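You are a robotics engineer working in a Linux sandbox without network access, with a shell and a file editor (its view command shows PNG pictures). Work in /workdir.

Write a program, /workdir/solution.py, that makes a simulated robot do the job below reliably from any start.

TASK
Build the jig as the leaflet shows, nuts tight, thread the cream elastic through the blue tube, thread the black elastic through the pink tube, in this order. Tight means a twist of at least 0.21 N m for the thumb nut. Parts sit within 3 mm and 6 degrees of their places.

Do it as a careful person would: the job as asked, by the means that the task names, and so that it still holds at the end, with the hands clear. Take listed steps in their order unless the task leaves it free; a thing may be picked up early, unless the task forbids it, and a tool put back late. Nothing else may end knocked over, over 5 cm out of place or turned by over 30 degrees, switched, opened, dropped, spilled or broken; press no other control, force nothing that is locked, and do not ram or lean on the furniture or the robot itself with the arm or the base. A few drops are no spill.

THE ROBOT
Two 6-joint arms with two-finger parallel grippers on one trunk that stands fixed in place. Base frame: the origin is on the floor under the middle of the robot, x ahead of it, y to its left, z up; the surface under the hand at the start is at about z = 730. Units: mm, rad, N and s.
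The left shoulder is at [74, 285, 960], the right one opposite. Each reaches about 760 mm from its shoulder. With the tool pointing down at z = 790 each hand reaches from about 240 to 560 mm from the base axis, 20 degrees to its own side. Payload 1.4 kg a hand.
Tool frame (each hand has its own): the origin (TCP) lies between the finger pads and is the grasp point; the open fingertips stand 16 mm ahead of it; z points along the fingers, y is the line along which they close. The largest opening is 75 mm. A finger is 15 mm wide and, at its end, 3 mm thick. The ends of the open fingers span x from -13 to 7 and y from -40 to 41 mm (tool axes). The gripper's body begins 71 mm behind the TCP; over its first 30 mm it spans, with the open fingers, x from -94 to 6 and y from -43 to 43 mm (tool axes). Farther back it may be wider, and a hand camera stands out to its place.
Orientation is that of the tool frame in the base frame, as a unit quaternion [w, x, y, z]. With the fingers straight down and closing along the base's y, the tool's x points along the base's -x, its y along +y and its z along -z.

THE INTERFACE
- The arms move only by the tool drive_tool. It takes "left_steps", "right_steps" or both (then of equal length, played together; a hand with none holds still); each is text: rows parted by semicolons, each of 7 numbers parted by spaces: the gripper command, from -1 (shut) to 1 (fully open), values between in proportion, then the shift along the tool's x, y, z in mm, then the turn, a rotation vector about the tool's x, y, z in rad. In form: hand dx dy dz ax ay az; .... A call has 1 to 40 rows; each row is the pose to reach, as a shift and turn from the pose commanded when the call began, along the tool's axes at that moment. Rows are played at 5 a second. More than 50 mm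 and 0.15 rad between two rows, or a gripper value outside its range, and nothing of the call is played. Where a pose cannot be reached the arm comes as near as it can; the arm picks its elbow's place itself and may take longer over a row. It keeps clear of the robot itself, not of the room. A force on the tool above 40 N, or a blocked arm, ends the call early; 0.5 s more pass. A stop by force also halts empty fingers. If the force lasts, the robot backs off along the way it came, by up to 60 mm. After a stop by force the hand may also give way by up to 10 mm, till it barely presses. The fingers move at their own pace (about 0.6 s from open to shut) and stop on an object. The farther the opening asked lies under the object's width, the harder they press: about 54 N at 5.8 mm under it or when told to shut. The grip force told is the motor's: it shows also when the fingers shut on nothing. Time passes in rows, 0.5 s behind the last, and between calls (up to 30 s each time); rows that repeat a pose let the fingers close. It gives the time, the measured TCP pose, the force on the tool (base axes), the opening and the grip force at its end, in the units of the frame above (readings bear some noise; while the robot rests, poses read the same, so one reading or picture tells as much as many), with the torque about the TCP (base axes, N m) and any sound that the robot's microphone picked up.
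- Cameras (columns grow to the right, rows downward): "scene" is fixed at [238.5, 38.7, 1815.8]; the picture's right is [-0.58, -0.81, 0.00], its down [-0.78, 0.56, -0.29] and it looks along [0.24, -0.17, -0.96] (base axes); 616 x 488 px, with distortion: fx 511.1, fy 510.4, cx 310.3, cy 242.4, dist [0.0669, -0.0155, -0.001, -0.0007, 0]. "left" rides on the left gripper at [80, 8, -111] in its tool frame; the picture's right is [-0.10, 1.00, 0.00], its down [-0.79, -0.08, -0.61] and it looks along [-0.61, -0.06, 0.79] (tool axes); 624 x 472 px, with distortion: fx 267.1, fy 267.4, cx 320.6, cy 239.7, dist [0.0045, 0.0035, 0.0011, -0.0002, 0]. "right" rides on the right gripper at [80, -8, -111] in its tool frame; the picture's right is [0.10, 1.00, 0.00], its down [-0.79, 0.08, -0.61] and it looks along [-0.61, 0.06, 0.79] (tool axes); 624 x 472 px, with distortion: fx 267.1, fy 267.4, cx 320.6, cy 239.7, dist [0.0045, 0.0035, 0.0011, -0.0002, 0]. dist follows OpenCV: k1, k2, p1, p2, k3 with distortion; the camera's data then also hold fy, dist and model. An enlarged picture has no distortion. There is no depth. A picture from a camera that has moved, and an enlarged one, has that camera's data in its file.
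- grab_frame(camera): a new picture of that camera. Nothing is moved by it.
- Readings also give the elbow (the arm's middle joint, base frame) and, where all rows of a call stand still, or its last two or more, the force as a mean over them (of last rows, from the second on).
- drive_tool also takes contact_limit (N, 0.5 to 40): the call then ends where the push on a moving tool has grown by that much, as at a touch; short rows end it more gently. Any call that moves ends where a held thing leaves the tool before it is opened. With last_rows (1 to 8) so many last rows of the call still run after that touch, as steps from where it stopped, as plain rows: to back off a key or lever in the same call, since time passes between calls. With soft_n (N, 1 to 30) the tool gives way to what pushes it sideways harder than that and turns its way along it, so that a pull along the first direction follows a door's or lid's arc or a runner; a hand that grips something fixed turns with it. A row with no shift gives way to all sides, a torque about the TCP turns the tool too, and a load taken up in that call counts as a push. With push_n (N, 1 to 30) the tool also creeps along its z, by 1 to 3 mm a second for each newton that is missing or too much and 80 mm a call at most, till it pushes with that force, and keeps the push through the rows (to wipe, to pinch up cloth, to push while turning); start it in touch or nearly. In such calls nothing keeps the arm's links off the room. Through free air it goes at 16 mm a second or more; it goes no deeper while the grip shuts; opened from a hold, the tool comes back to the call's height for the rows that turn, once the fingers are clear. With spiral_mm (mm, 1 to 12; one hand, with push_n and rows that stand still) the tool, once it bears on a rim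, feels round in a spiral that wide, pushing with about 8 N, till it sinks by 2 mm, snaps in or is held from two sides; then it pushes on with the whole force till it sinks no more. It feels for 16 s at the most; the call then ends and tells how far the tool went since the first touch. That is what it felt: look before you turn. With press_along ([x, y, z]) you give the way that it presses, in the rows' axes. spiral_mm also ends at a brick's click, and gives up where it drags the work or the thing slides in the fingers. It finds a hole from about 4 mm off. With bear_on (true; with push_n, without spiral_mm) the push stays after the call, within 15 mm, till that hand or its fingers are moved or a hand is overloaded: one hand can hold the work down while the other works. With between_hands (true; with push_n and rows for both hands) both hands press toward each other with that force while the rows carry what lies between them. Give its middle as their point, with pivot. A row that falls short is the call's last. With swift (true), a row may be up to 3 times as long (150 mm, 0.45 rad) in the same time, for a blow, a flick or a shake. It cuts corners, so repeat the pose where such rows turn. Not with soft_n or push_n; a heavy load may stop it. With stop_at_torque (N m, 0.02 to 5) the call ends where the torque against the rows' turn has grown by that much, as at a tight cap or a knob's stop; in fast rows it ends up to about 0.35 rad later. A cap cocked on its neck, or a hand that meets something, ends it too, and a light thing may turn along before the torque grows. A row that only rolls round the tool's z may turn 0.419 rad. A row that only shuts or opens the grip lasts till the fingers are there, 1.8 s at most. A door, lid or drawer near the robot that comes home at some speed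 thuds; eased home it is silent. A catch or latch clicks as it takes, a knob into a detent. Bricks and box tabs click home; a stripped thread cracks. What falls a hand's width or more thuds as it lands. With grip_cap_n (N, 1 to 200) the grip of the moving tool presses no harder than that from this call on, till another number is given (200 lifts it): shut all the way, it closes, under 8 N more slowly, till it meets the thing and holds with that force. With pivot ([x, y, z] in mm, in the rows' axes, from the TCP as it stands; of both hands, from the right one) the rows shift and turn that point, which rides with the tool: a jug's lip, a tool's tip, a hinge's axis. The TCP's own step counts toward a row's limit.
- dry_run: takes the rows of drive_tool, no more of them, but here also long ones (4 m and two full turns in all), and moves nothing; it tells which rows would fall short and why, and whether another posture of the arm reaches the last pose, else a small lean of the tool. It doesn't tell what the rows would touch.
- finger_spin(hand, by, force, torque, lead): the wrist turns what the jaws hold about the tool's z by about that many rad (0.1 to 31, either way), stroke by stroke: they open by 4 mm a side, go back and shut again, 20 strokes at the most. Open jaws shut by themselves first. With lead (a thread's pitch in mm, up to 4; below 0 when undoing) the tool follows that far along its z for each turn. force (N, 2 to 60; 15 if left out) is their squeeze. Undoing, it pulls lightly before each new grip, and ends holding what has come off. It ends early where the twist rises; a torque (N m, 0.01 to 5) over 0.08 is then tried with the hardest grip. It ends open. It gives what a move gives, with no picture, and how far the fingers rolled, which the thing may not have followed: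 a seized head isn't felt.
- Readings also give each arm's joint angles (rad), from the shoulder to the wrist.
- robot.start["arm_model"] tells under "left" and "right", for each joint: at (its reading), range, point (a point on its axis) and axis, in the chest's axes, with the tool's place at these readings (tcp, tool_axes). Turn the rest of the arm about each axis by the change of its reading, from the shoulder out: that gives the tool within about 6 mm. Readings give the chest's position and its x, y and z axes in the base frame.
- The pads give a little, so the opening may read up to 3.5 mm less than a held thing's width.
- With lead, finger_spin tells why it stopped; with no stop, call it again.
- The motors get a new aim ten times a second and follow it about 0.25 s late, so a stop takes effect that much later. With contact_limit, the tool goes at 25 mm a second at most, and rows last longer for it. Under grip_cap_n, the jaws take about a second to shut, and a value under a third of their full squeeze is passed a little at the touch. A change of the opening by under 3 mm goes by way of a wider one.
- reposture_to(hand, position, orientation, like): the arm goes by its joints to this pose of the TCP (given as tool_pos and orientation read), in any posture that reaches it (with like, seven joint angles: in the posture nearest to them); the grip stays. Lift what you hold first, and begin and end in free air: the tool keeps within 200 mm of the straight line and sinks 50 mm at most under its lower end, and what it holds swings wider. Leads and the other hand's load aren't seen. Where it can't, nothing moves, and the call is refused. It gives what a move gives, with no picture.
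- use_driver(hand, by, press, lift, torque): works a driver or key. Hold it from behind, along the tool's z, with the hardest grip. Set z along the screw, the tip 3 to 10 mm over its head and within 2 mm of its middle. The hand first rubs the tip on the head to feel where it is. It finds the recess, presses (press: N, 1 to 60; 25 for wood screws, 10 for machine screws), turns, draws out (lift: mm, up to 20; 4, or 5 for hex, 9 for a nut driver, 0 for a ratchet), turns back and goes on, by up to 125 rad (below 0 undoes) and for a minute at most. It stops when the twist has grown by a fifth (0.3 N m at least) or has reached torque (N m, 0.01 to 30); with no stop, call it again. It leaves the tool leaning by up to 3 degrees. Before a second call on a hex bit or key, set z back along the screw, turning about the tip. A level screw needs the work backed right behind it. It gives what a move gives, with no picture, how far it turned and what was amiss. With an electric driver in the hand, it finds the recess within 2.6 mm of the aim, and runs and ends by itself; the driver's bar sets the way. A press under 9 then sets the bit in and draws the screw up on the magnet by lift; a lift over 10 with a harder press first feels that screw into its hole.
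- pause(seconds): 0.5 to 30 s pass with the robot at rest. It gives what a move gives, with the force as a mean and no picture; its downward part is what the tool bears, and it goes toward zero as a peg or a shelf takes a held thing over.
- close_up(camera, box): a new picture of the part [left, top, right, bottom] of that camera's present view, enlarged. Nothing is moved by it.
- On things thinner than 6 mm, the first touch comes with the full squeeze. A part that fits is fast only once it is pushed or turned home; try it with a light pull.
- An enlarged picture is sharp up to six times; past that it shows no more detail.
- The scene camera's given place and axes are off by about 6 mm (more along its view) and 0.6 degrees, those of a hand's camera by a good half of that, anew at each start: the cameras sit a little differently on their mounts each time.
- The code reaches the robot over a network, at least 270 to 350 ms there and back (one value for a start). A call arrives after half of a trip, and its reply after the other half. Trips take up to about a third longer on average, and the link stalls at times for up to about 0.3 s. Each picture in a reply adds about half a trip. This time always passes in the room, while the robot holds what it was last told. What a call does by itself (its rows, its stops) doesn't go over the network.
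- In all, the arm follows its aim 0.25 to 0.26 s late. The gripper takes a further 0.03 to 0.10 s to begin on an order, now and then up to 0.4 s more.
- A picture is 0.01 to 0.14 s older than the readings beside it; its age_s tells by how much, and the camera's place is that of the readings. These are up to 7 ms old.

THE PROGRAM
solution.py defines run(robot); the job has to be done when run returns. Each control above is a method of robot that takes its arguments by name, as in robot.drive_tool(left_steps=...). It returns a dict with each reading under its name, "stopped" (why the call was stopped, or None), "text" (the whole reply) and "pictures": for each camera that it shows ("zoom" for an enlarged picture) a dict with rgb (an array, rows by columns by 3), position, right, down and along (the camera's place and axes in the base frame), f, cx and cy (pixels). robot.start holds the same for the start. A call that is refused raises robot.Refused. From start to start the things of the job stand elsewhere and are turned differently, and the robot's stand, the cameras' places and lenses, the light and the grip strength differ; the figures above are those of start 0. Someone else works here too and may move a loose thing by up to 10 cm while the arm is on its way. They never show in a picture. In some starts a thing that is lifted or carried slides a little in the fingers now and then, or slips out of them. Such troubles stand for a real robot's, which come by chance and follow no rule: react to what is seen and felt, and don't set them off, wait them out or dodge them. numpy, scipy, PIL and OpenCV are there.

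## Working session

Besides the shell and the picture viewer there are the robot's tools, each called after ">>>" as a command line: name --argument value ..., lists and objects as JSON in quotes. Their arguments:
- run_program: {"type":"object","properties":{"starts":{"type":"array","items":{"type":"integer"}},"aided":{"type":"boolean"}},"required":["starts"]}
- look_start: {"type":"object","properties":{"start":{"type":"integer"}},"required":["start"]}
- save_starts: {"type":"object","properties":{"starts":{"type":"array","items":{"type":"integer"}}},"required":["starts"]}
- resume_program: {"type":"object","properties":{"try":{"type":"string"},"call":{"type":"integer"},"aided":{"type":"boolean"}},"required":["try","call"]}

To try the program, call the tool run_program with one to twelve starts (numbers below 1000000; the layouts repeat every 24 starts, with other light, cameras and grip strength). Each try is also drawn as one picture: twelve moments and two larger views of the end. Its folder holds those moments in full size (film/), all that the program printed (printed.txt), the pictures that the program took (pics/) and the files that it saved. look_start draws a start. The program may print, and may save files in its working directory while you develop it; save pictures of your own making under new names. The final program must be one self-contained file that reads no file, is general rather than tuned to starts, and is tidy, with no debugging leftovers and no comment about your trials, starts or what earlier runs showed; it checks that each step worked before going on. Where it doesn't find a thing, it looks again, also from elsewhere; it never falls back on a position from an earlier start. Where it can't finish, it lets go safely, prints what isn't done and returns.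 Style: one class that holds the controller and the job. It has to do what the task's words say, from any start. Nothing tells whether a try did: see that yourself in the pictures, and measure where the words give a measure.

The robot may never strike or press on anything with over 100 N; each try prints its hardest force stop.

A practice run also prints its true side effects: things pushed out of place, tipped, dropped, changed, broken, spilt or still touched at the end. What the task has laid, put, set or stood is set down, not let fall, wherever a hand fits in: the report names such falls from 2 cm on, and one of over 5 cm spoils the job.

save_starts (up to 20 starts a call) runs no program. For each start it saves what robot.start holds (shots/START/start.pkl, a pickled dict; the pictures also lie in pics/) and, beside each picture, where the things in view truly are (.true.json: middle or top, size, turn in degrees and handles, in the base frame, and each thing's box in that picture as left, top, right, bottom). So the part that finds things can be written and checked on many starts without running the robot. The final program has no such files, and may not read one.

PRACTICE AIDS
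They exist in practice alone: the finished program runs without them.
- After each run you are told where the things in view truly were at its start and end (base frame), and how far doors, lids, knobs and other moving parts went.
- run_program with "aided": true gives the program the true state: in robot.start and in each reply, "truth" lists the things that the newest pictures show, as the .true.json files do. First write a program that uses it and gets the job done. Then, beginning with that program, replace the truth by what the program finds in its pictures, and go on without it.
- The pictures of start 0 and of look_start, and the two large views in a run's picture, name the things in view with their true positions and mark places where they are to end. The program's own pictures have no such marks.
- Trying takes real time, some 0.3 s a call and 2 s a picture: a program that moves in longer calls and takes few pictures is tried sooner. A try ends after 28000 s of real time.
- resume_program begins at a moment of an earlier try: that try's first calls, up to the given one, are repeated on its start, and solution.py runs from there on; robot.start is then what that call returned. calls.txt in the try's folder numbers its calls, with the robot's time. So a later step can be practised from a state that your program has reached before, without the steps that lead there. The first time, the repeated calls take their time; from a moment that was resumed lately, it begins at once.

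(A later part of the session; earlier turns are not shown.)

```bash
cd /workdir/dev; cat vision.py detect.py
```

```text
# ---------------------------------------------------------------- pictures and model fitting

def ramp(x, lo, hi):
    return np.clip((x - lo) / (hi - lo), 0, 1)


def twist(d):
    return pose(rot(d[3:]), d[:3])


def untwist(T):
    return np.r_[T[:3, 3], rotvec(T[:3, :3])]


def camera_pose(picture):
    u, _, vt = np.linalg.svd(np.array([picture["right"], picture["down"], picture["along"]]).T)
    return pose(u @ vt, picture["position"])


class View:
    """One undistorted picture of a hand camera. cam is the camera's pose in the base frame."""

    def __init__(self, picture, hand, joints, opening, mount, cam, table=None):
        self.rgb, self.f = picture["rgb"], picture["f"]
        self.centre = np.array([picture["cx"], picture["cy"]])
        self.size = np.array(self.rgb.shape[1::-1])
        self.hand, self.joints, self.cam, self.mount = hand, joints, cam, mount
        self.soft = float(np.clip(self.f / 900, 0.6, 1.3))
        self.log = np.log(cv2.GaussianBlur(self.rgb.astype(np.float32), (0, 0), self.soft) + 10)
        self.own = np.zeros(self.rgb.shape[:2], np.uint8)
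        for hull in gripper_hulls(opening):
            uv = np.clip(self.pixels(apply(inv(mount), hull)), -2e4, 2e4)
            cv2.fillConvexPoly(self.own, cv2.convexHull(uv.astype(np.int32)), 1)
        self.own = cv2.dilate(self.own, np.ones((2 * int(self.f / 150) + 3,) * 2, np.uint8))
        self.table = self.table_tint() if table is None else table
        self.maps = {}

    @property
    def tool(self):
        return self.cam @ inv(self.mount)

    def pixels(self, in_camera):
        return self.centre + self.f * in_camera[..., :2] / np.maximum(in_camera[..., 2:], 1.0)

    def project(self, points):
        return self.pixels(apply(inv(self.cam), points))

    def rays(self, uv):
        d = (np.asarray(uv, float) - self.centre) / self.f
        return np.concatenate([d, np.ones_like(d[..., :1])], -1) @ self.cam[:3, :3].T

    def on_level(self, uv, z):
        d = self.rays(uv)
        return self.cam[:3, 3] + d * ((z - self.cam[2, 3]) / np.minimum(d[..., 2:], -1e-3))

    def open_at(self, uv, border=3):
        inside = ((uv >= border) & (uv < self.size - 1 - border)).all(-1)
        return inside & (self.at(self.own, uv) == 0)

    def at(self, image, uv):
        ij = np.clip(np.rint(uv), 0, self.size - 1).astype(int)
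        return image[ij[..., 1], ij[..., 0]]

    def table_tint(self):
        """The table top's colour, as log ratios of red and blue to green."""
        uv = np.argwhere(self.own == 0)[::17, ::-1]
        spot = self.on_level(uv, TABLE)
        middle = (np.abs(spot[:, :2] - [460, -200]) < [190, 420]).all(1)
        tint = self.at(self.log[..., [0, 2]] - self.log[..., 1:2], uv[middle] if middle.sum() > 200 else uv)
        usual = np.median(tint, 0)
        for width in (0.15, 0.06):
            usual = np.median(tint[np.abs(tint - usual).max(1) < width], 0)
        return usual

    def contrast(self):
        """Each pixel's red and blue tint and its darkness, as log ratios to the bare table around it."""
        if "contrast" not in self.maps:
            green = self.log[..., 1]
            raw = np.dstack([self.log[..., 0] - green, self.log[..., 2] - green, -green])
            small = raw[2::4, 2::4]
            bare = (self.own[2::4, 2::4] == 0) & (np.linalg.norm(small[..., :2] - self.table, axis=2) < 0.09)
            usual = np.r_[self.table, np.percentile(small[bare, 2] if bare.sum() > 30 else small[..., 2], 40)]
            depth = np.clip(self.cam[2, 3] - TABLE, 150, 400)
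            weight = bare & (small[..., 2] < usual[2] + 0.45)
            for _ in range(2):
                sums = cv2.GaussianBlur(np.dstack([small * weight[..., None], weight]).astype(np.float32), (0, 0),
                                        min(7 * self.f / depth, 25))
                ground = ((sums[..., :3] + 0.03 * usual) / (sums[..., 3:] + 0.03)).astype(np.float32)
                weight = bare & (np.abs(small - ground) < [0.04, 0.04, 0.2]).all(2)
            self.maps["contrast"] = (raw - cv2.resize(ground, tuple(self.size))).transpose(2, 0, 1)
        return self.maps["contrast"]

    def colour(self, name):
        """How much (0 to 1) each pixel looks like that colour or thing."""
        if name not in self.maps:
            a, b, dark = self.contrast()
            self.maps[name] = {
                "table": lambda: ramp(np.hypot(a, b), 0.11, 0.05) * ramp(dark, 0.8, 0.55),
                "blue": lambda: ramp(b - a, 0.3, 0.75) * ramp(-a, 0.05, 0.25),
                "pink": lambda: ramp(a, 0.2, 0.5) * ramp(b, 0.1, 0.3),
                "red": lambda: ramp(a, 0.45, 0.9) * ramp(a - b, 0.4, 0.7) * ramp(b + 0.28 * a, -0.06, 0.06),
                "yellow": lambda: ramp(-b, 0.25, 0.65) * ramp(-b - a, -0.12, 0.12),
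                "wood": lambda: ramp(a, 0.18, 0.3) * ramp(-b, -0.05, 0.05) * ramp(a + b, -0.12, 0.05),
                "bar": lambda: ramp(b, 0.02, 0.07) * ramp(np.abs(a - 0.05), 0.18, 0.12) * ramp(dark, 0.8, 0.6),
                "pipe": lambda: ramp(dark + b, 0.35, 0.7) * ramp(np.hypot(a - 0.05, b - 0.12), 0.33, 0.25),
            }[name]().astype(np.float32)
        return self.maps[name]

    def silhouette(self, shape, T, grow=0.0):
        """Mask of the shape's convex outline, widened by grow (mm)."""
        corners = apply(inv(self.cam) @ T, shape.corners)
        mask = np.zeros_like(self.own)
        if corners[:, 2].min() > 10:
            ring = cv2.convexHull(np.clip(self.pixels(corners) * 8, -1e5, 1e5).astype(np.int32))
            cv2.fillConvexPoly(mask, ring, 1, shift=3)
            width = int(round(2 * abs(grow) * self.f / corners[:, 2].mean()))
            if width:
                cv2.polylines(mask, [ring], True, int(grow > 0), min(width, 250), shift=3)
        return mask > 0

    def field(self):
        """Edge directions as a complex field at twice their angle, of length 1 on clear edges."""
        if "field" not in self.maps:
            gx, gy = (cv2.Sobel(self.log, cv2.CV_32F, i, 1 - i) / 8 for i in (1, 0))
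            total = (gx * gx + gy * gy).sum(2) + (0.025 / self.soft) ** 2
            pair = np.dstack([(gx * gx - gy * gy).sum(2) / total, 2 * (gx * gy).sum(2) / total])
            pair[self.own > 0] = 0
            self.maps["field"] = cv2.GaussianBlur(pair, (0, 0), 1.2 * self.soft).view(np.complex64)[..., 0]
        return self.maps["field"]

    def edges_near(self, image, uv, normal, reach, least):
        """Offset along each normal of the likeliest edge within reach, and whether there is one."""
        pitch = max(0.5, reach / 16)
        s = np.arange(-int(reach / pitch) - 3, int(reach / pitch) + 4) * pitch
        side = normal[:, ::-1] * [-1, 1]
        profile = 0
        for k in (-1.5, 0, 1.5):
            grid = (uv[:, None] + s[:, None] * normal[:, None] + k * self.soft * side[:, None]).astype(np.float32)
            profile = profile + cv2.remap(image, grid[..., 0], grid[..., 1], cv2.INTER_LINEAR,
                                          borderMode=cv2.BORDER_REPLICATE) / 3
        drop = (profile[:, :-2] - profile[:, 2:]) * self.soft / min(2 * pitch, 2.5 * self.soft)
        g, s = (np.linalg.norm(drop, axis=2) if drop.ndim == 3 else drop), s[1:-1]
        peak = (g[:, 1:-1] >= g[:, 2:]) & (g[:, 1:-1] > g[:, :-2]) & (g[:, 1:-1] > least)
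        merit = peak * np.minimum(g[:, 1:-1], 6 * least) * np.exp(-(s[1:-1] / reach) ** 2)
        row, i = np.arange(len(uv)), merit.argmax(1) + 1
        before, top, after = g[row, i - 1], g[row, i], g[row, i + 1]
        fine = np.clip(0.5 * (before - after) / np.minimum(before - 2 * top + after, -1e-9), -0.5, 0.5)
        return s[i] + pitch * fine, merit.max(1) > 0


class Fit:
    """A shape's pose from its edges. score: share of the visible edge samples that were matched."""

    def __init__(self, T, score=0.0, count=0, cover=0.0, information=None):
        self.T, self.score, self.count, self.cover, self.information = T, score, count, cover, information


def visible_edges(view, shape, T, others=()):
    """Edge samples (shape's frame), their pixels and outward normals, which are outline, share seen."""
    local = inv(view.cam) @ T
    eye = inv(local)[:3, 3]
    lines = shape.lines[~shape.hides(shape.lines[:, :3], eye, 0.3)]
    outline = shape.outline(eye)
    if len(shape.hulls) > 1:
        outline = outline[(np.abs(outline[:, 5]) > 0.5) | (outline[:, 2] > STUD_TOP - 2)]
        outline = outline[~shape.hides(outline[:, :3], eye, 0.5)]
    edges = np.vstack([lines, outline])
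    near = apply(local, edges[:, :3])
    uv = view.pixels(near)
    along = view.pixels(apply(local, edges[:, :3] + edges[:, 3:] * 0.1)) - uv
    length = np.linalg.norm(along, axis=1)
    normal = along[:, ::-1] * [1, -1] / np.maximum(length, 1e-9)[:, None]
    is_outline = np.arange(len(edges)) >= len(lines)
    usable = length * near[:, 2] > 0.02 * view.f
    if len(shape.hulls) == 1 and len(lines):
        inside = (uv[is_outline] * normal[is_outline]).sum(1) - uv[~is_outline] @ normal[is_outline].T
        usable[~is_outline] &= inside.min(1) * near[~is_outline, 2] > 0.6 * view.f
    seen = usable & view.open_at(uv) & (near[:, 2] > 20)
    for other, place in others:
        back = inv(place)
        seen &= ~other.hides(apply(back @ T, edges[:, :3]), apply(back, view.cam[:3, 3]), -0.7)
    return edges[seen, :3], uv[seen], normal[seen], is_outline[seen], seen.sum() / max(usable.sum(), 1)


def refine(views, shape, T, sigma, reach, others=()):
    """Fit the pose, within sigma (mm and rad, the shape's axes) of T; reach (mm) bounds the edge search."""
    start, prior, swell = T, 1 / np.square([*sigma, 0.3]), 0.0
    fit = Fit(T)
    for stage in range(7):
        span = reach * 0.62 ** stage
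        matched, count, cover = [], 0, 0.0
        for view in views:
            P, uv, normal, is_outline, seen = visible_edges(view, shape, T, others)
            if len(P) < 6:
                continue
            scale = view.f / np.median(apply(inv(view.cam) @ T, P)[:, 2])
            loose = np.where(is_outline & (shape.colour in ("blue", "pink")), max(1.2 * scale, 1.0), 0.0)
            pixels = max(span * scale, 2.5 * view.soft)
            offset, found = view.edges_near(view.log, uv, normal, pixels, 0.016)
            if shape.colour and is_outline.any():
                offset[is_outline], found[is_outline] = view.edges_near(
                    view.colour(shape.colour), uv[is_outline], normal[is_outline], pixels + 2 * loose.max(), 0.05)
            noise = np.maximum(max(0.7 * view.soft, 0.2 * scale), loose)
            matched.append((view, P[found], (uv + offset[:, None] * normal)[found], normal[found], noise[found],
                            np.maximum(noise[found], pixels / 4), scale * is_outline[found]))
            count, cover = count + len(P), max(cover, seen)
        if not matched:
            return Fit(T)
        for _ in range(3):
            H, g, hits = np.diag(prior), prior * [*untwist(inv(start) @ T), swell], 0
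            for view, P, target, normal, noise, width, outward in matched:
                local = inv(view.cam) @ T
                X = apply(local, P)
                r = ((view.pixels(X) - target) * normal).sum(1) + swell * outward
                pull = np.column_stack([normal, -(normal * X[:, :2]).sum(1) / X[:, 2]]) * view.f / X[:, 2:]
                pull = pull @ local[:3, :3]
                J = np.column_stack([pull, np.cross(P, pull), outward])
                w = 1 / (1 + (r / width) ** 2) ** 2 / (4 * noise ** 2)
                H, g, hits = H + (J.T * w) @ J, g + J.T @ (w * r), hits + (np.abs(r) < 1.5 * noise).sum()
            step = -np.linalg.solve(H, g)
            T, swell = T @ twist(step[:6]), swell + step[6]
        fit = Fit(T, hits / count, count, cover, (H - np.diag(prior) - np.outer(H[6], H[6]) / H[6, 6])[:6, :6])
    return fit


def best_shift(view, shape, T, reach, others=(), keep_height=False):
    """Slide the shape over the picture by up to reach (mm) to where edges agree best: merit, pose."""
    P, uv, normal, _, _ = visible_edges(view, shape, T, others)
    if len(P) < 6:
        return 0.0, T
    middle = apply(T, P.mean(0))
    depth = apply(inv(view.cam), middle)[2]
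    n = int(min(reach * view.f / depth, 120)) + 1
    field = np.pad(view.field(), n)
    total = np.zeros((2 * n + 1,) * 2, np.complex64)
    weights = ((normal[:, 0] - 1j * normal[:, 1]) ** 2).astype(np.complex64)
    for (u, v), w in zip(np.rint(uv).astype(int), weights):
        total += w * field[v:v + 2 * n + 1, u:u + 2 * n + 1]
    v, u = np.unravel_index(total.real.argmax(), total.shape)
    goal = view.project(middle) + [u - n, v - n]
    spot = view.on_level(goal, middle[2]) if keep_height else view.cam[:3, 3] + depth * view.rays(goal)
    return total.real.max() / len(P), moved(T, spot - middle)


def find_base(view, shape, guess, doubt, others=(), calibrated=False):
    """The pose of the base, with what it carries, in this view; doubt (0 to 3) tells how rough the guess is.

    A calibrated camera knows the table's height and tilt, so then only the place on it is sought.
    The bars' edges help in the search, but a bar may be turned on its stud, so the base's own count first.
    """
    loose = [10, 10, 2, 0.008, 0.008, 0.06] if calibrated else [15] * 3 + [0.06] * 3

    def by_own_edges(T, reach):
        riders = [(rider, T @ inv(back)) for rider, back in shape.riders]
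        fit = refine([view], SHAPES["base"], T, [3, 3, 3] + [0.008] * 3, reach, [*others, *riders])
        return fit if fit.count > 28 else Fit(T)

    def close_in(model, T):
        for reach in (8, 4, 2):
            fit = refine([view], model, moved(T, (TABLE - T[2, 3]) * UP) if calibrated and reach > 4 else T,
                         loose, reach, others)
            T = fit.T
        if shape.riders and fit.score > 0.3:
            own = by_own_edges(T, 2.5)
            if own.score > fit.score:
                return own
        return fit if fit.count >= 40 else Fit(guess)

    if doubt < 0.1:
        fit = by_own_edges(guess, 4)
        if fit.score > 0.7:
            return fit
    best = close_in(shape, guess) if calibrated else Fit(guess)
    toward, n = guess[:3, 3] - view.cam[:3, 3], int(doubt ** 2 + 0.7)
    for model in [shape, shape.bare][:1 + (len(shape.lines) > len(shape.bare.lines))]:
        if best.score < 0.68:
            tries = [best_shift(view, model, pose(guess[:3, :3] @ rz(turn), guess[:3, 3] + far * toward),
                                12 + 35 * doubt, others, calibrated)
                     for turn in 0.06 * np.arange(-n, n + 1)
                     for far in ((0,) if calibrated else (0, -0.04, 0.04, -0.08, 0.08) if n else (0, -0.03, 0.03))]
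            for _, T in sorted(tries, key=lambda t: -t[0])[:5]:
                best = max(best, close_in(model, T), key=lambda f: f.score - 0.05 * calibrated * (f is not best))
                if best.score > 0.7:
                    break
    return best


# ---------------------------------------------------------------- finding things

TIP = np.array([6.8, 1.5, 13.5])


def find_fingertips(view, opening):
    """The point midway between the open fingertips in the camera's frame, or None."""
    light = view.log.mean(2)
    to_camera = inv(view.mount)
    rays = []
    for s in (-1, 1):
        tip = TIP * [1, s, 1] + [0, s * opening / 2, 0]
        at, beside = view.pixels(apply(to_camera, [tip, tip + [0, 1, 0]]))
        scale = np.linalg.norm(beside - at)
        across = (beside - at) / scale
        v, u = np.mgrid[:view.size[1], :view.size[0]]
        x, y = ((u - at[0]) * d[0] / scale + (v - at[1]) * d[1] / scale for d in (across, across[::-1] * [1, -1]))
        near = (np.abs(x) < 16) & (np.abs(y) < 14)
        low, high = np.percentile(light[near], [5, 75])
        dark = near & (light < np.log(0.5 * np.exp(low) + 0.5 * np.exp(high)))
        label = cv2.connectedComponents(dark.astype(np.uint8))[1]
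        root = label[dark & (y < -12)]
        if high - low < 0.5 or not len(root):
            return None
        finger = label == np.bincount(root).argmax()
        top = np.sort(y[finger])[-3:].mean()
        cap, neck = finger & (y > top - 1.2), finger & (np.abs(y - top + 4) < 0.5)
        if not neck.any() or not 4 < np.ptp(x[neck]) < 9 or np.ptp(x[cap]) > 5.5:
            return None
        uv = at + scale * (x[cap].mean() * across + top * across[::-1] * [1, -1])
        rays.append(np.r_[(uv - view.centre) / view.f, 1.0])
    apart = to_camera[:3, 1] * (opening + 2 * TIP[1])
    depth = np.linalg.lstsq(np.column_stack([-rays[0], rays[1]]), apart, rcond=None)[0]
    return (depth[0] * rays[0] + depth[1] * rays[1]) / 2


LYING = ry(np.pi / 2)
LOOKS = {"blue": "blue", "pink": "pink", "nut": "yellow", "pipe": "pipe", "bar": "bar", "red": "red",
         "yellow": "yellow"}
REST = {"blue": [(np.eye(3), 24), (LYING, 22)], "pink": [(np.eye(3), 24), (LYING, 22)],
        "pipe": [(np.eye(3), 44), (LYING, 12.5)], "nut": [(np.eye(3), 8), (rx(np.pi), 8)],
        "bar": [(np.eye(3), 6), (rx(np.pi / 2), 8)]}


def blobs(view, colour, least):
    """Masks of the patches of a colour that cover at least so many square mm."""
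    mask = ((view.colour(colour) > 0.5) & (view.own == 0)).astype(np.uint8)
    mask = cv2.morphologyEx(mask, cv2.MORPH_CLOSE, np.ones((3, 3), np.uint8))
    count, label, stats, middle = cv2.connectedComponentsWithStats(mask)
    for i in range(1, count):
        spot = view.on_level(middle[i], TABLE + 10)
        depth = apply(inv(view.cam), spot)[2]
        if 120 < spot[0] < 830 and abs(spot[1]) < 850 and stats[i, 4] * (depth / view.f) ** 2 > least:
            yield label == i, middle[i]


def long_axis(points):
    """Azimuth along which the points spread most."""
    v = np.linalg.eigh(np.cov(points[:, :2].T))[1][:, 1]
    return np.arctan2(v[1], v[0])


def colour_match(view, kind, T, others=()):
    """How much more of the part's colour lies inside its outline than around it; the table's share there."""
    shape, free = SHAPES[kind], view.own == 0
    behind = np.zeros_like(free)
    for other, place in others:
        if other is SHAPES["base"]:
            behind |= view.silhouette(other, place, 2)
        elif np.linalg.norm(place[:3, 3] - T[:3, 3]) < 150:
            free = free & ~view.silhouette(other, place, 2)
    core = free & view.silhouette(shape, T, -1)
    rim = free & view.silhouette(shape, T, 9) & ~view.silhouette(shape, T, 4)
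    if core.sum() < 10 or rim.sum() < 10:
        return np.nan, 0.0
    colour = view.colour(LOOKS[kind])
    return colour[core].mean() - colour[rim].mean(), np.maximum(view.colour("table"), behind)[rim].mean()


def spread_for(kind, T, place=8.0, height=0.7, turn=0.15, tilt=0.01):
    """Prior spread, in the part's own axes, of a part that rests on something level."""
    upright = np.abs(T[2, :3]) > 0.7
    spin = np.where(upright, turn, tilt)
    if kind not in ("bar", "red", "yellow"):
        spin[2] = 1e-3
    return np.r_[np.where(upright, height, place), spin]


def find_loose(view, kind, others=()):
    """Fits, best first, of what may be a part of this kind resting on the table."""
    shape, found = SHAPES[kind], []
    for mask, middle in blobs(view, LOOKS[kind], 150):
        axis = long_axis(view.on_level(np.argwhere(mask)[:, ::-1], TABLE + 10))
        tries = []
        for R, height in REST[kind]:
            turns = (0, 0.8, 1.6, 2.4) if R is LYING and kind != "pipe" else (0,)
            for turn in turns:
                T = pose(rz(axis + turn) @ R, view.on_level(middle, TABLE + height))
                drawn = view.silhouette(shape, T) & (view.own == 0)
                if (drawn & mask).sum() > 0.3 * (drawn | mask).sum():
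                    tries.append((best_shift(view, shape, T, 14, others, keep_height=True)[1], R[2, 2] > 0.9))
        for T, usual in tries:
            fit = refine([view], shape, T, spread_for(kind, T), 4, others)
            colour, ground = colour_match(view, kind, fit.T, others)
            if fit.score > 0.35 and colour > 0.25 and ground > 0.6 and fit.cover > 0.45:
                fit.score = (fit.score + colour) / 2 - 0.1 * (not usual)
                found.append(fit)
    return sorted(found, key=lambda f: -f.score)


def spot_base(view, shape, yaw, calibrated):
    """Fit of the base, turned by a quarter turn at most from yaw, with no guess of its place; or None."""
    tubes = [(rider.colour, inv(back)[:3, 3]) for rider, back in shape.riders if rider.colour in ("blue", "pink")]
    tries = []
    for colour, anchor in tubes or [("wood", 30 * UP)]:
        for mask, middle in blobs(view, colour, 800 if tubes else 3000):
            for turn in yaw + np.arange(-9, 9) * np.pi / 18:
                T = pose(rz(turn), view.on_level(middle, TABLE + anchor[2]) - rz(turn) @ anchor)
                drawn = view.silhouette(shape, T) & (view.own == 0)
                if (drawn & (view.colour("table") > 0.5)).sum() < 0.25 * drawn.sum() if tubes else (
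                        (drawn & mask).sum() > 0.3 * (drawn | mask).sum()):
                    tries.append(best_shift(view, shape.bare, T, 20 if tubes else 35, (), calibrated))
    best = Fit(None)
    for _, T in sorted(tries, key=lambda t: -t[0])[:4]:
        best = max(best, find_base(view, shape, T, 1.0, (), calibrated), key=lambda f: f.score)
        if best.score > 0.7:
            break
    return best if best.score > 0.55 and best.cover > (0.2 if tubes else 0.6) else None


def front_evidence(view, T, others=(), squarely=0.3):
    """Up to 1 where the white FRONT label is on the -y side of the base posed so, down to -1 where on +y.
    A face counts where it is seen that squarely."""
    for s in (-1, 1):
        face = np.array([(x, s * 80.2, z) for x in np.linspace(-58, 58, 59) for z in (13, 15, 17)])
        points, eye = apply(T, face), view.cam[:3, 3]
        uv = view.project(points)
        seen = view.open_at(uv)
        for other, place in others:
            seen &= ~other.hides(apply(inv(place), points), apply(inv(place), eye), -2)
        middle, ends = seen & (np.abs(face[:, 0]) < 29), [seen & (side * face[:, 0] > 38) for side in (-1, 1)]
        ends = [end for end in ends if end.sum() > 15]
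        if s * unit(eye - points.mean(0)) @ T[:3, 1] > squarely and middle.sum() > 40 and ends:
            warmth = view.at(view.log[..., 0] - view.log[..., 2], uv)
            paler = min(np.median(warmth[end]) for end in ends) - np.median(warmth[middle])
            return -s * np.clip((paler - 0.2) / 0.12, -1, 1)
    return 0.0


def find_streak(view, kind, region, depths):
    """The longest narrow patch of a bodkin's colour in the region: its ends' pixels, the slimmer end first,
    and how much slimmer (mm) that is. None where there is none."""
    scale = view.f / np.mean(depths)
    mask = ((view.colour(kind) > 0.5) & (view.own == 0)).astype(np.uint8)
    mask = cv2.morphologyEx(mask, cv2.MORPH_CLOSE, np.ones((3, 3), np.uint8))
    disc = cv2.getStructuringElement(cv2.MORPH_ELLIPSE, (int(17 * view.f / np.min(depths)) | 1,) * 2)
    mask &= region & ~cv2.dilate(cv2.morphologyEx(mask, cv2.MORPH_OPEN, disc), np.ones((5, 5), np.uint8)).astype(bool)
    count, label, stats, _ = cv2.connectedComponentsWithStats(mask)
    patches = [np.argwhere(label == i)[:, ::-1] / scale for i in range(1, count) if stats[i, 4] > 6 * scale ** 2 + 3]
    narrow = [p for p in patches
              if len(p) > 50 * scale ** 2 and 0.6 < np.sqrt(np.linalg.eigvalsh(np.cov(p.T))[0]) < 4.5]
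    if not narrow:
        return None
    points = max(narrow, key=len)
    for _ in range(2):
        middle, axes = points.mean(0), np.linalg.eigh(np.cov(points.T))[1]
        span = np.ptp((points - middle) @ axes[:, 1]) / 2
        points = np.vstack([p for p in patches if np.abs((p - middle) @ axes[:, 0]).mean() < 4.5
                            and np.abs((p - middle) @ axes[:, 1]).min() < span + 20])
    across, along = ((points - middle) @ axes).T
    ends = np.array([along.min(), along.max()])
    widths = [np.ptp(across[np.abs(along - end) < 5]) for end in ends]
    pixels = scale * (middle + ends[:, None] * axes[:, 1])
    return pixels[np.argsort(widths)], abs(widths[0] - widths[1])


def fit_bodkin(sightings, guess, spread, pivot=0.0, others=(), doubt=0.3, ends=2):
    """The bodkin's pose from its streaks, given as view and end pixels, and its misfit (mm).

    spread bounds the shift (mm) and the pitch and yaw (rad) about the point pivot on its length,
    doubt the error of each camera's place. Of the tip and the rear, only the first ends count as
    free to be seen; an end that runs out of sight tells only the streak's line.
    """
    tips = np.array([[74.0, 0, 0], [-75.0, 0, 0]])
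    spread = np.r_[spread, [doubt] * 3 * len(sightings)]

    def placed(d):
        return guess @ pose(rz(d[4]) @ ry(d[3]), d[:3] + [pivot, 0, 0]) @ pose(None, [-pivot, 0, 0])

    rules = []
    for i, (view, pixels) in enumerate(sightings):
        drawn = view.project(apply(guess, tips))
        pixels = pixels if (pixels[0] - pixels[1]) @ (drawn[0] - drawn[1]) > 0 else pixels[::-1]
        eye, rays = view.cam[:3, 3], [unit(r) for r in view.rays(pixels)]
        normal = unit(np.cross(*rays))
        for k, (tip, ray, end) in enumerate(zip(tips, rays, pixels)):
            spot = np.linalg.lstsq(np.column_stack([guess[:3, 0], -ray]), eye - guess[:3, 3], rcond=None)[0][0]
            rules.append(([np.clip(spot, -75, 75), 0, 0], i, normal / 0.6))
            beyond = apply(guess, [[spot + np.sign(tip[0]) * 5, 0, 0]])
            hidden = any(s.hides(apply(inv(T), beyond), apply(inv(T), eye), -3)[0] for s, T in others)
            if k < ends and view.open_at(end + 6 * unit(end - pixels[1 - k])) and not hidden:
                rules.append((tip, i, np.cross(normal, ray)))

    def misfit(d):
        T, eyes = placed(d), [view.cam[:3, 3] for view, _ in sightings] + d[5:].reshape(-1, 3)
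        return np.r_[[(apply(T, point) - eyes[i]) @ weight for point, i, weight in rules], d / spread]

    found = least_squares(misfit, np.zeros(len(spread)), loss="soft_l1", f_scale=2.0, x_scale=spread)
    return placed(found.x), 0.6 * np.abs(found.fun[:len(rules)]).max()


def strand_across(view, lines):
    """How clearly a thin strand crosses these lines of points, which lie half a mm apart."""
    clear = []
    for points in lines:
        uv = view.project(points)
        profile, seen = view.at(view.log, uv), view.open_at(uv)
        ridge = ((profile[7:-7] - profile[:-14]) * (profile[7:-7] - profile[14:])).sum(1)
        clear.append(np.sqrt(np.max(ridge * seen[:-14] * seen[14:], initial=0)))
    return np.median(clear)


def strand_at(view, x):
    """How clearly the elastic crosses x, just outside a pipe's mouth; the view is posed in the pipe's axes."""
    return strand_across(view, [[(x + np.sign(x) * out, y, -12 - out) for y in np.arange(-30, 30, 0.5)]
                                for out in (0, 4, 8)])


def tip_ahead(view, T, streak):
    """Evidence that the bodkin's tip is at T's +x end: the tip is slimmer, and the elastic leaves the other end."""
    pixels, slimmer = streak
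    drawn = view.project(apply(T, [[75, 0, 0], [-75, 0, 0]]))
    signs = (1, -1) if (pixels[0] - pixels[1]) @ (drawn[0] - drawn[1]) > 0 else (-1, 1)
    evidence, shown = 0.0, 0
    for pixel, sign in zip(pixels, signs):
        end = pose(T[:3, :3] @ rz(np.pi * (sign < 0)), view.on_level(pixel, apply(T, [75 * sign, 0, 0])[2]))
        if view.open_at(view.project(apply(end, [[0, 0, 0], [8, 0, 0]]))).all():
            arcs = [apply(end, [r * heading(a) for a in np.arange(-1.5, 1.5, 0.5 / r)]) for r in (8, 11, 14)]
            evidence += sign * (2 - 4 * ramp(strand_across(view, arcs), 0.1, 0.6))
            shown += 1
    return evidence + (shown == 2) * signs[0] * min(slimmer, 4) * unit(view.cam[:3, 3] - T[:3, 3])[2]
```

```bash
cd /workdir/dev; cat script.py off.py; sed -n 1,155p trace.py; cat at.py show.py sum.py
```

```text
RESUME = None


def lay_flat(job, kind):
    part = job.take(kind); hand = "right"
    R = facing(part.T, job.tool(hand), kind)
    rest = pose(hand_frame(0, np.pi / 2) if job.in_hand[hand][0, 2] > 0 else hand_frame(0, -np.pi / 2), [*part.T[:2, 3], TABLE + (13 if kind == "pipe" else 23)])
    if kind == "pipe": rest = pose(rest[:3, :3] @ ry(-0.12), rest[:3, 3] + 6 * UP)
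    rest = job.free_spot(hand, part, rest)
    job.touch_down(hand, rest)
    job.let_go(hand, job.width(hand) + 14, 60 * UP)


def spoil(job, what):
    for w in what:
        try:
            if w == "nut":
                part = min(job.of_kind("nut"), key=lambda p: abs(bearing("right", p.T[:3, 3])[1] - 430))
                old = job.grasps
                job.grasps = lambda p, T, f: old(p, T @ pose(rx(np.pi)), f)
                try: ok = job.pick("right", part, True)
                finally: del job.grasps
                if ok: job.flip("right")
            elif w == "bar":
                job.take("bar"); job.tip_over("right")
            else:
                lay_flat(job, w)
        except Exception:
            print(traceback.format_exc()); job.attempt(job.free_hand, "right")
    job.attempt(job.recount)
    say("SPOILED", *[(p.kind, p.T) for p in job.parts[:4]]); say(*[(p.kind, p.T) for p in job.parts[4:]])


def script(job, resumed):
    start = int(os.getcwd().split("start")[-1].split("_")[0])
    todo = [{50: ("nut", "bar"), 52: ("blue", "pipe"), 57: ("pink", "pipe", "nut", "bar"), 59: ("bar", "nut", "pipe", "blue")}.get(start)]
    lay = Job.lay_tube
    def lay_tube(self, kind, y):
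        if todo[0]: what, todo[0] = todo[0], None; spoil(self, what)
        lay(self, kind, y)
    Job.lay_tube = lay_tube
    job.work()
"""exec this: offline Job from a state file: job=offline('026_start0/state_198.pkl')"""
import sys,os,pickle,glob,time
sys.path.insert(0,'/workdir/dev')
from mont import mont
for _f in ('kin','shapes','vision','detect','calib','consts','arm','plan'): exec(compile(open(f'/workdir/dev/{_f}.py').read(),_f+'.py','exec'))
exec(compile(''.join(open(f'/workdir/dev/{_f}.py').read() for _f in ('job','calib_job','pick','build','thread','main') if os.path.exists(f'/workdir/dev/{_f}.py')),'job.py','exec'))
_s=open('/workdir/dev/load.py').read(); exec(_s[_s.index('np.set_printoptions'):])
def say(*a): pass
DEV={}
_s=open('/workdir/dev/trace.py').read(); exec(_s[_s.index('def restore'):_s.index('def dump')])
def offline(p): return restore(None,'/workdir/runs/'+p)
def put(job,hand,T,width=None):
    R=forward(hand,job.cal.readings(hand,T)); x,y,z,w=Rotation.from_matrix(R[:3,:3]).as_quat()
    job.reply[hand+'_orientation']=[w,x,y,z]; job.reply[hand+'_tool_pos']=R[:3,3]
    if width is not None: job.reply[hand+'_width']=width
def calls(d):
    f=open(d+'/calls.pkl','rb'); out=[]
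    while True:
        try: out.append(pickle.load(f))
        except EOFError: return out
import json
def picview(job,run,n,hand='right',width=None):
    f=sorted(glob.glob('/workdir/runs/%s/pics/*_zoom.png'%run),key=lambda s:int(s.split('/')[-1].split('_')[0]))[n]
    p=json.load(open(f[:-4]+'.json')); p['rgb']=cv2.imread(f)[...,::-1].copy()
    q=inverse(hand,camera_pose(p)@inv(job.cal.given[hand]))
    return View(p,hand,q,job.width(hand) if width is None else width,job.cal.mount(hand),job.cal.camera(hand,q),job.tint[hand])


# ================================================================ DEV ONLY
import weakref, gc, resource, pickle, sys, time, os, traceback, functools
np.set_printoptions(precision=1, suppress=True, linewidth=200)
DEV = dict(stack=[], depth=0, calls=0, views=[], clock=0.0, job=None)


def brief(v):
    if isinstance(v, np.ndarray) and v.shape == (4, 4):
        return "[%.1f %.1f %.1f|z %.2f %.2f %.2f]" % (*v[:3, 3], *v[:3, 2])
    if isinstance(v, Part): return v.kind + "@%.0f,%.0f" % tuple(v.T[:2, 3])
    if isinstance(v, View): return "v%d" % v.n
    if isinstance(v, Fit): return "fit(%.2f n%d c%.2f %s)" % (v.score, v.count, v.cover, brief(v.T))
    if isinstance(v, (float, np.floating)): return "%.2f" % v
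    if isinstance(v, np.ndarray): return str(v) if v.size <= 6 else "arr"
    if isinstance(v, (list, tuple)): return "(" + ",".join(brief(x) for x in v) + ")" if len(v) <= 4 else "list%d" % len(v)
    if callable(v): return "fn"
    return str(v)[:60]


def say(*a):
    print("%6.1f #%d" % (DEV["clock"], DEV["calls"]), " " * DEV["depth"], *[x if isinstance(x, str) else brief(x) for x in a])


class DevStop(BaseException): pass


class Spy:
    def __init__(self, robot):
        self.r, self.start, self.Refused = robot, robot.start, robot.Refused

    def __getattr__(self, name):
        def call(**kw):
            if DEV["clock"] > 2500: raise DevStop("dev time limit")
            r = getattr(self.r, name)(**kw)
            if name != "close_up":
                with open("calls.pkl", "ab") as f: pickle.dump((name, kw, {k: v for k, v in r.items() if k not in ("pictures", "truth")}, DEV["stack"][-1:]), f)
            DEV["calls"] += 1
            DEV["clock"] = r.get("clock", DEV["clock"])
            if r.get("truth"): DEV["truth"] = r["truth"]
            odd = [l for l in r["text"].split("\n") if not l.startswith(("left_", "right_", "chest", "clock", "taken", "truth")) and "joints allow" not in l and "stops so far" not in l]
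            if odd and name not in ("close_up", "dry_run"): say("  TEXT", name, " | ".join(odd)[:420])
            return r
        return call


QUIET = "leeway bar_seat lane jig streak_of reading joints tool width play things obstacles clearance slack raised sweep route repose loads room_at spare check_hold follow resync grasps of_kind stranger held_at seated nod swing off_line nudge land persist attempt accept best_grasp reach_at on_table".split()


def traced(name, fn):
    @functools.wraps(fn)
    def inner(self, *a, **k):
        leaf = name in ("look", "line", "settle", "fingers", "base_in", "travel")
        t0 = time.process_time()
        if not leaf: say(name, *a)
        DEV["depth"] += 1
        DEV["stack"].append(name)
        try:
            r = fn(self, *a, **k)
        except Trouble as e:
            DEV["depth"] -= 1
            say("!!", name, str(e)); raise
        except Exception as e:
            DEV["depth"] -= 1
            if not hasattr(e, "told"): e.told = 1; print("!! BUG", traceback.format_exc())
            raise
        finally:
            DEV["stack"].pop()
        DEV["depth"] -= 1
        if name == "look":
            r.n = DEV["count"] = DEV.get("count", -1) + 1; r.fits = []; DEV["views"].append(weakref.ref(r)); gc.collect(); r.call = DEV["calls"]; r.truth = DEV.get("truth"); r.width = self.width(a[0]); r.things = [(k, T.copy()) for sh, T in self.things() for k in SHAPES if SHAPES[k] is sh]
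            say("look", a[0], r, "zoom %.1f" % (r.f / 267), "cpu %.1f" % (time.process_time() - t0))
        elif name in ("line", "travel", "settle"):
            now = self.tool(a[0])
            say(name, a[0], a[1], "off", now[:3, 3] - a[1][:3, 3], "%.1fdeg" % np.degrees(gap(now, a[1])[1]), "F", np.array(self.reply[a[0] + "_contact_force"]), "w", self.width(a[0]), "->", r, *(["cpu %.1f" % (time.process_time() - t0)] if name == "travel" else []))
        elif name == "base_in":
            say(name, *a, "->", None if r is None else untwist(inv(self.cal.base()) @ r) * [1, 1, 1, 57, 57, 57], a[0].fits[-1][2] if a[0].fits else None, "cpu %.1f" % (time.process_time() - t0))
        elif leaf or r is not None:
            say(name, *(a if leaf else ()), "->", r)
        if name in CHECKPOINTS: checkpoint(self, name)
        return r
    return inner


CHECKPOINTS = ("survey", "set_base_right", "lay_tube", "slide_pipe", "fit_bar", "screw_nut", "thread")
_refine = refine


def refine(views, shape, T, *a, **k):
    f = _refine(views, shape, T, *a, **k)
    for v in views:
        if hasattr(v, "fits"): v.fits.append((([n for n in SHAPES if SHAPES[n] is shape] + ["base"])[0], inv(v.cam) @ f.T, f))
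    return f


def checkpoint(job, name):
    state = {k: v for k, v in job.__dict__.items() if k not in ("robot", "reply") and not callable(v)}
    for p in job.parts: p.shape = None
    parts = list(job.parts)
    state["parts"] = [dict(p.__dict__) for p in parts]
    for p in job.parts: p.shape = SHAPES[p.kind]
    state["cal"] = job.cal.__dict__; state["held"] = {h: None for h in SIDE}
    state["reply"] = {k: v for k, v in job.reply.items() if k != "pictures"}
    pickle.dump(state, open("state_%d.pkl" % (DEV["calls"] + DEV.get("first", 0)), "wb"))
    say("CHECKPOINT", name, DEV["calls"] + DEV.get("first", 0), "MB", resource.getrusage(0).ru_maxrss // 1024)


def restore(robot, path):
    job = Job.__new__(Job); state = pickle.load(open(path, "rb")); job.__dict__.update(state)
    job.__dict__.setdefault("calibrated", {"right": True, "left": False})
    job.robot = robot; job.cal = Calibration.__new__(Calibration); job.cal.__dict__.update(state["cal"])
    if len(job.cal.x) == 33:
        job.cal.x = np.r_[job.cal.x, 0, 0]; job.cal.P = np.pad(job.cal.P, (0, 2)); job.cal.P[33, 33] = job.cal.P[34, 34] = 25
        job.free = {"right": job.room > 0, "left": np.zeros(job.room.shape, bool)}; job.fixtures = {"right": job.fixtures, "left": np.zeros((0, 3))}; job.fed = set()
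    job.parts = []; job.__dict__.setdefault("fed", set()); job.__dict__.setdefault("front_known", True); job.__dict__.setdefault("laid", []); job.__dict__.setdefault("rack", np.zeros(GRID.shape[:2], bool))
    for d in state["parts"]:
        p = Part(d["kind"], d["T"]); p.__dict__.update(d); p.shape = SHAPES[p.kind]; job.parts.append(p)
    DEV["first"] = int(path.split("_")[-1][:-4])
    return job


def dump_view(v):
    if hasattr(v, "things"):
        os.makedirs("views", exist_ok=True)
        pickle.dump(dict(png=cv2.imencode(".png", v.rgb)[1], f=v.f, centre=v.centre, hand=v.hand, joints=v.joints, cam=getattr(v, "cam0", v.cam), mount=v.mount, table=v.table, width=v.width, truth=v.truth, things=v.things,
                         fits=[(k, T, f.score) for k, T, f in v.fits]), open("views/%d.pkl" % v.n, "wb"))


View.__del__ = dump_view


def dump():
    for v in DEV["views"]:
        if v() is not None and DEV.get("end"): dump_view(v())


for _n, _f in list(Job.__dict__.items()):
    if callable(_f) and not _n.startswith("_") and _n not in QUIET:
        setattr(Job, _n, traced(_n, _f))


def run(robot):
    sys.stdout = open("log.txt", "w", buffering=1)
    spy = Spy(robot)
    try:
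        resumed = robot.start.get("clock", 1) > 0
        job = restore(spy, "/workdir/runs/" + RESUME) if resumed else Job(spy)
        DEV["job"] = job
        script(job, resumed)
    except BaseException:
        print(traceback.format_exc())
    DEV["end"] = True; dump()
    if DEV["job"]:
        j = DEV["job"]; say("END cpu %.0f" % time.process_time(), *j.parts[:4]); say(*j.parts[4:]); say("base", j.cal.base(), np.degrees(j.cal.x[32]), "x", np.degrees(j.cal.x[:6]), j.cal.x[9:12])
"""at.py run t0 t1 [cols] [scale] [every]: zoom pictures of a try between two robot times -> tmp/m.png"""
import sys,cv2,os,glob
sys.path.insert(0,'/workdir/dev')
from mont import mont
d='/workdir/runs/'+sys.argv[1]; t0,t1=map(float,sys.argv[2:4]); a=sys.argv[4:]+['4','0.5','1'][len(sys.argv)-4:]
F=sorted(glob.glob(d+'/pics/*_zoom.png'),key=lambda s:int(s.split('/')[-1].split('_')[0]))
C=[l.split() for l in open(d+'/calls.txt') if l.split()[3]=='close_up']; ims=[]
for i,(w,f) in enumerate(zip(C,F)):
    if t0<=float(w[1])<=t1:
        im=cv2.imread(f); cv2.putText(im,'v%d #%s %ss'%(i,w[0],w[1]),(4,462),0,0.9,(255,255,255),2); ims.append(im)
ims=ims[::int(a[2])]; print(len(ims))
mont(ims,min(int(a[0]),len(ims)),'/workdir/tmp/m.png',float(a[1]))
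"""show.py run n1 n2 ... [-s scale] [-c cols] [-r raw]: overlay the last fit of each kind on the saved views -> tmp/m.png"""
import sys
exec(open('/workdir/dev/load.py').read())
if __name__=='__main__':
    a=sys.argv[1:]; opt={'-s':0.8,'-c':3,'-r':0}
    for k in opt:
        if k in a: i=a.index(k); opt[k]=float(a[i+1]); del a[i:i+2]
    ims=[]; d=None
    for x in a:
        if not x.lstrip('-').isdigit(): d=rundir(x); continue
        n=int(x)
        if n<0: n+=len(glob.glob(d+'/views/*.pkl'))
        v=loadview(d,n); last={}
        for k,T,s in v.fits: last[k]=(T,s)
        im=v.rgb[...,::-1].copy() if opt['-r'] else overlay(v,[(SHAPES[k],v.cam@T) for k,(T,s) in last.items()])
        cv2.putText(im,'%s v%d '%(d.split('/')[-1],n)+' '.join('%s %.2f'%(k,s) for k,(T,s) in last.items()),(4,462),0,0.55,(255,255,255),2); ims.append(im)
    mont(ims,min(int(opt['-c']),len(ims)),'/workdir/tmp/m.png',opt['-s'])
"""sum.py runprefix: short account of each try's log"""
import sys,glob,re
for d in sorted(glob.glob('/workdir/runs/%s*'%sys.argv[1])):
    try: L=open(d+'/log.txt').read().split('\n')
    except Exception: continue
    print('==',d.split('/')[-1], ' '.join('%s@%s/%s'%(l.split()[3][:5],l.split()[0].split('.')[0],l.split()[4]) for l in L if 'CHECKPOINT' in l), [l.split('END')[1][:9] for l in L if ' END ' in l])
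    last=None
    for i,l in enumerate(L):
        if '!!' in l:
            m=l.split('!!')[1].split(' ',2)
            if m[2]!=last or '!!' not in L[i-1]: print('   ',l[:12],m[1],m[2])
            last=m[2]
        elif l.startswith('Traceback'): print('   ','\n    '.join(x for x in L[i:i+60] if x and not x.startswith(' ') and 'Traceback' not in x and ' #' not in x[:12])[:300]); print('   ',[x.strip()[-40:] for x in L[i:i+60] if x.startswith('  File') and 'inner' not in x][-3:])
        elif 'TEXT' in l and 'torque grew' not in l and 'left the tool' not in l and 'stops so far' not in l: print('   ',re.sub(r' +',' ',l)[:170])
```

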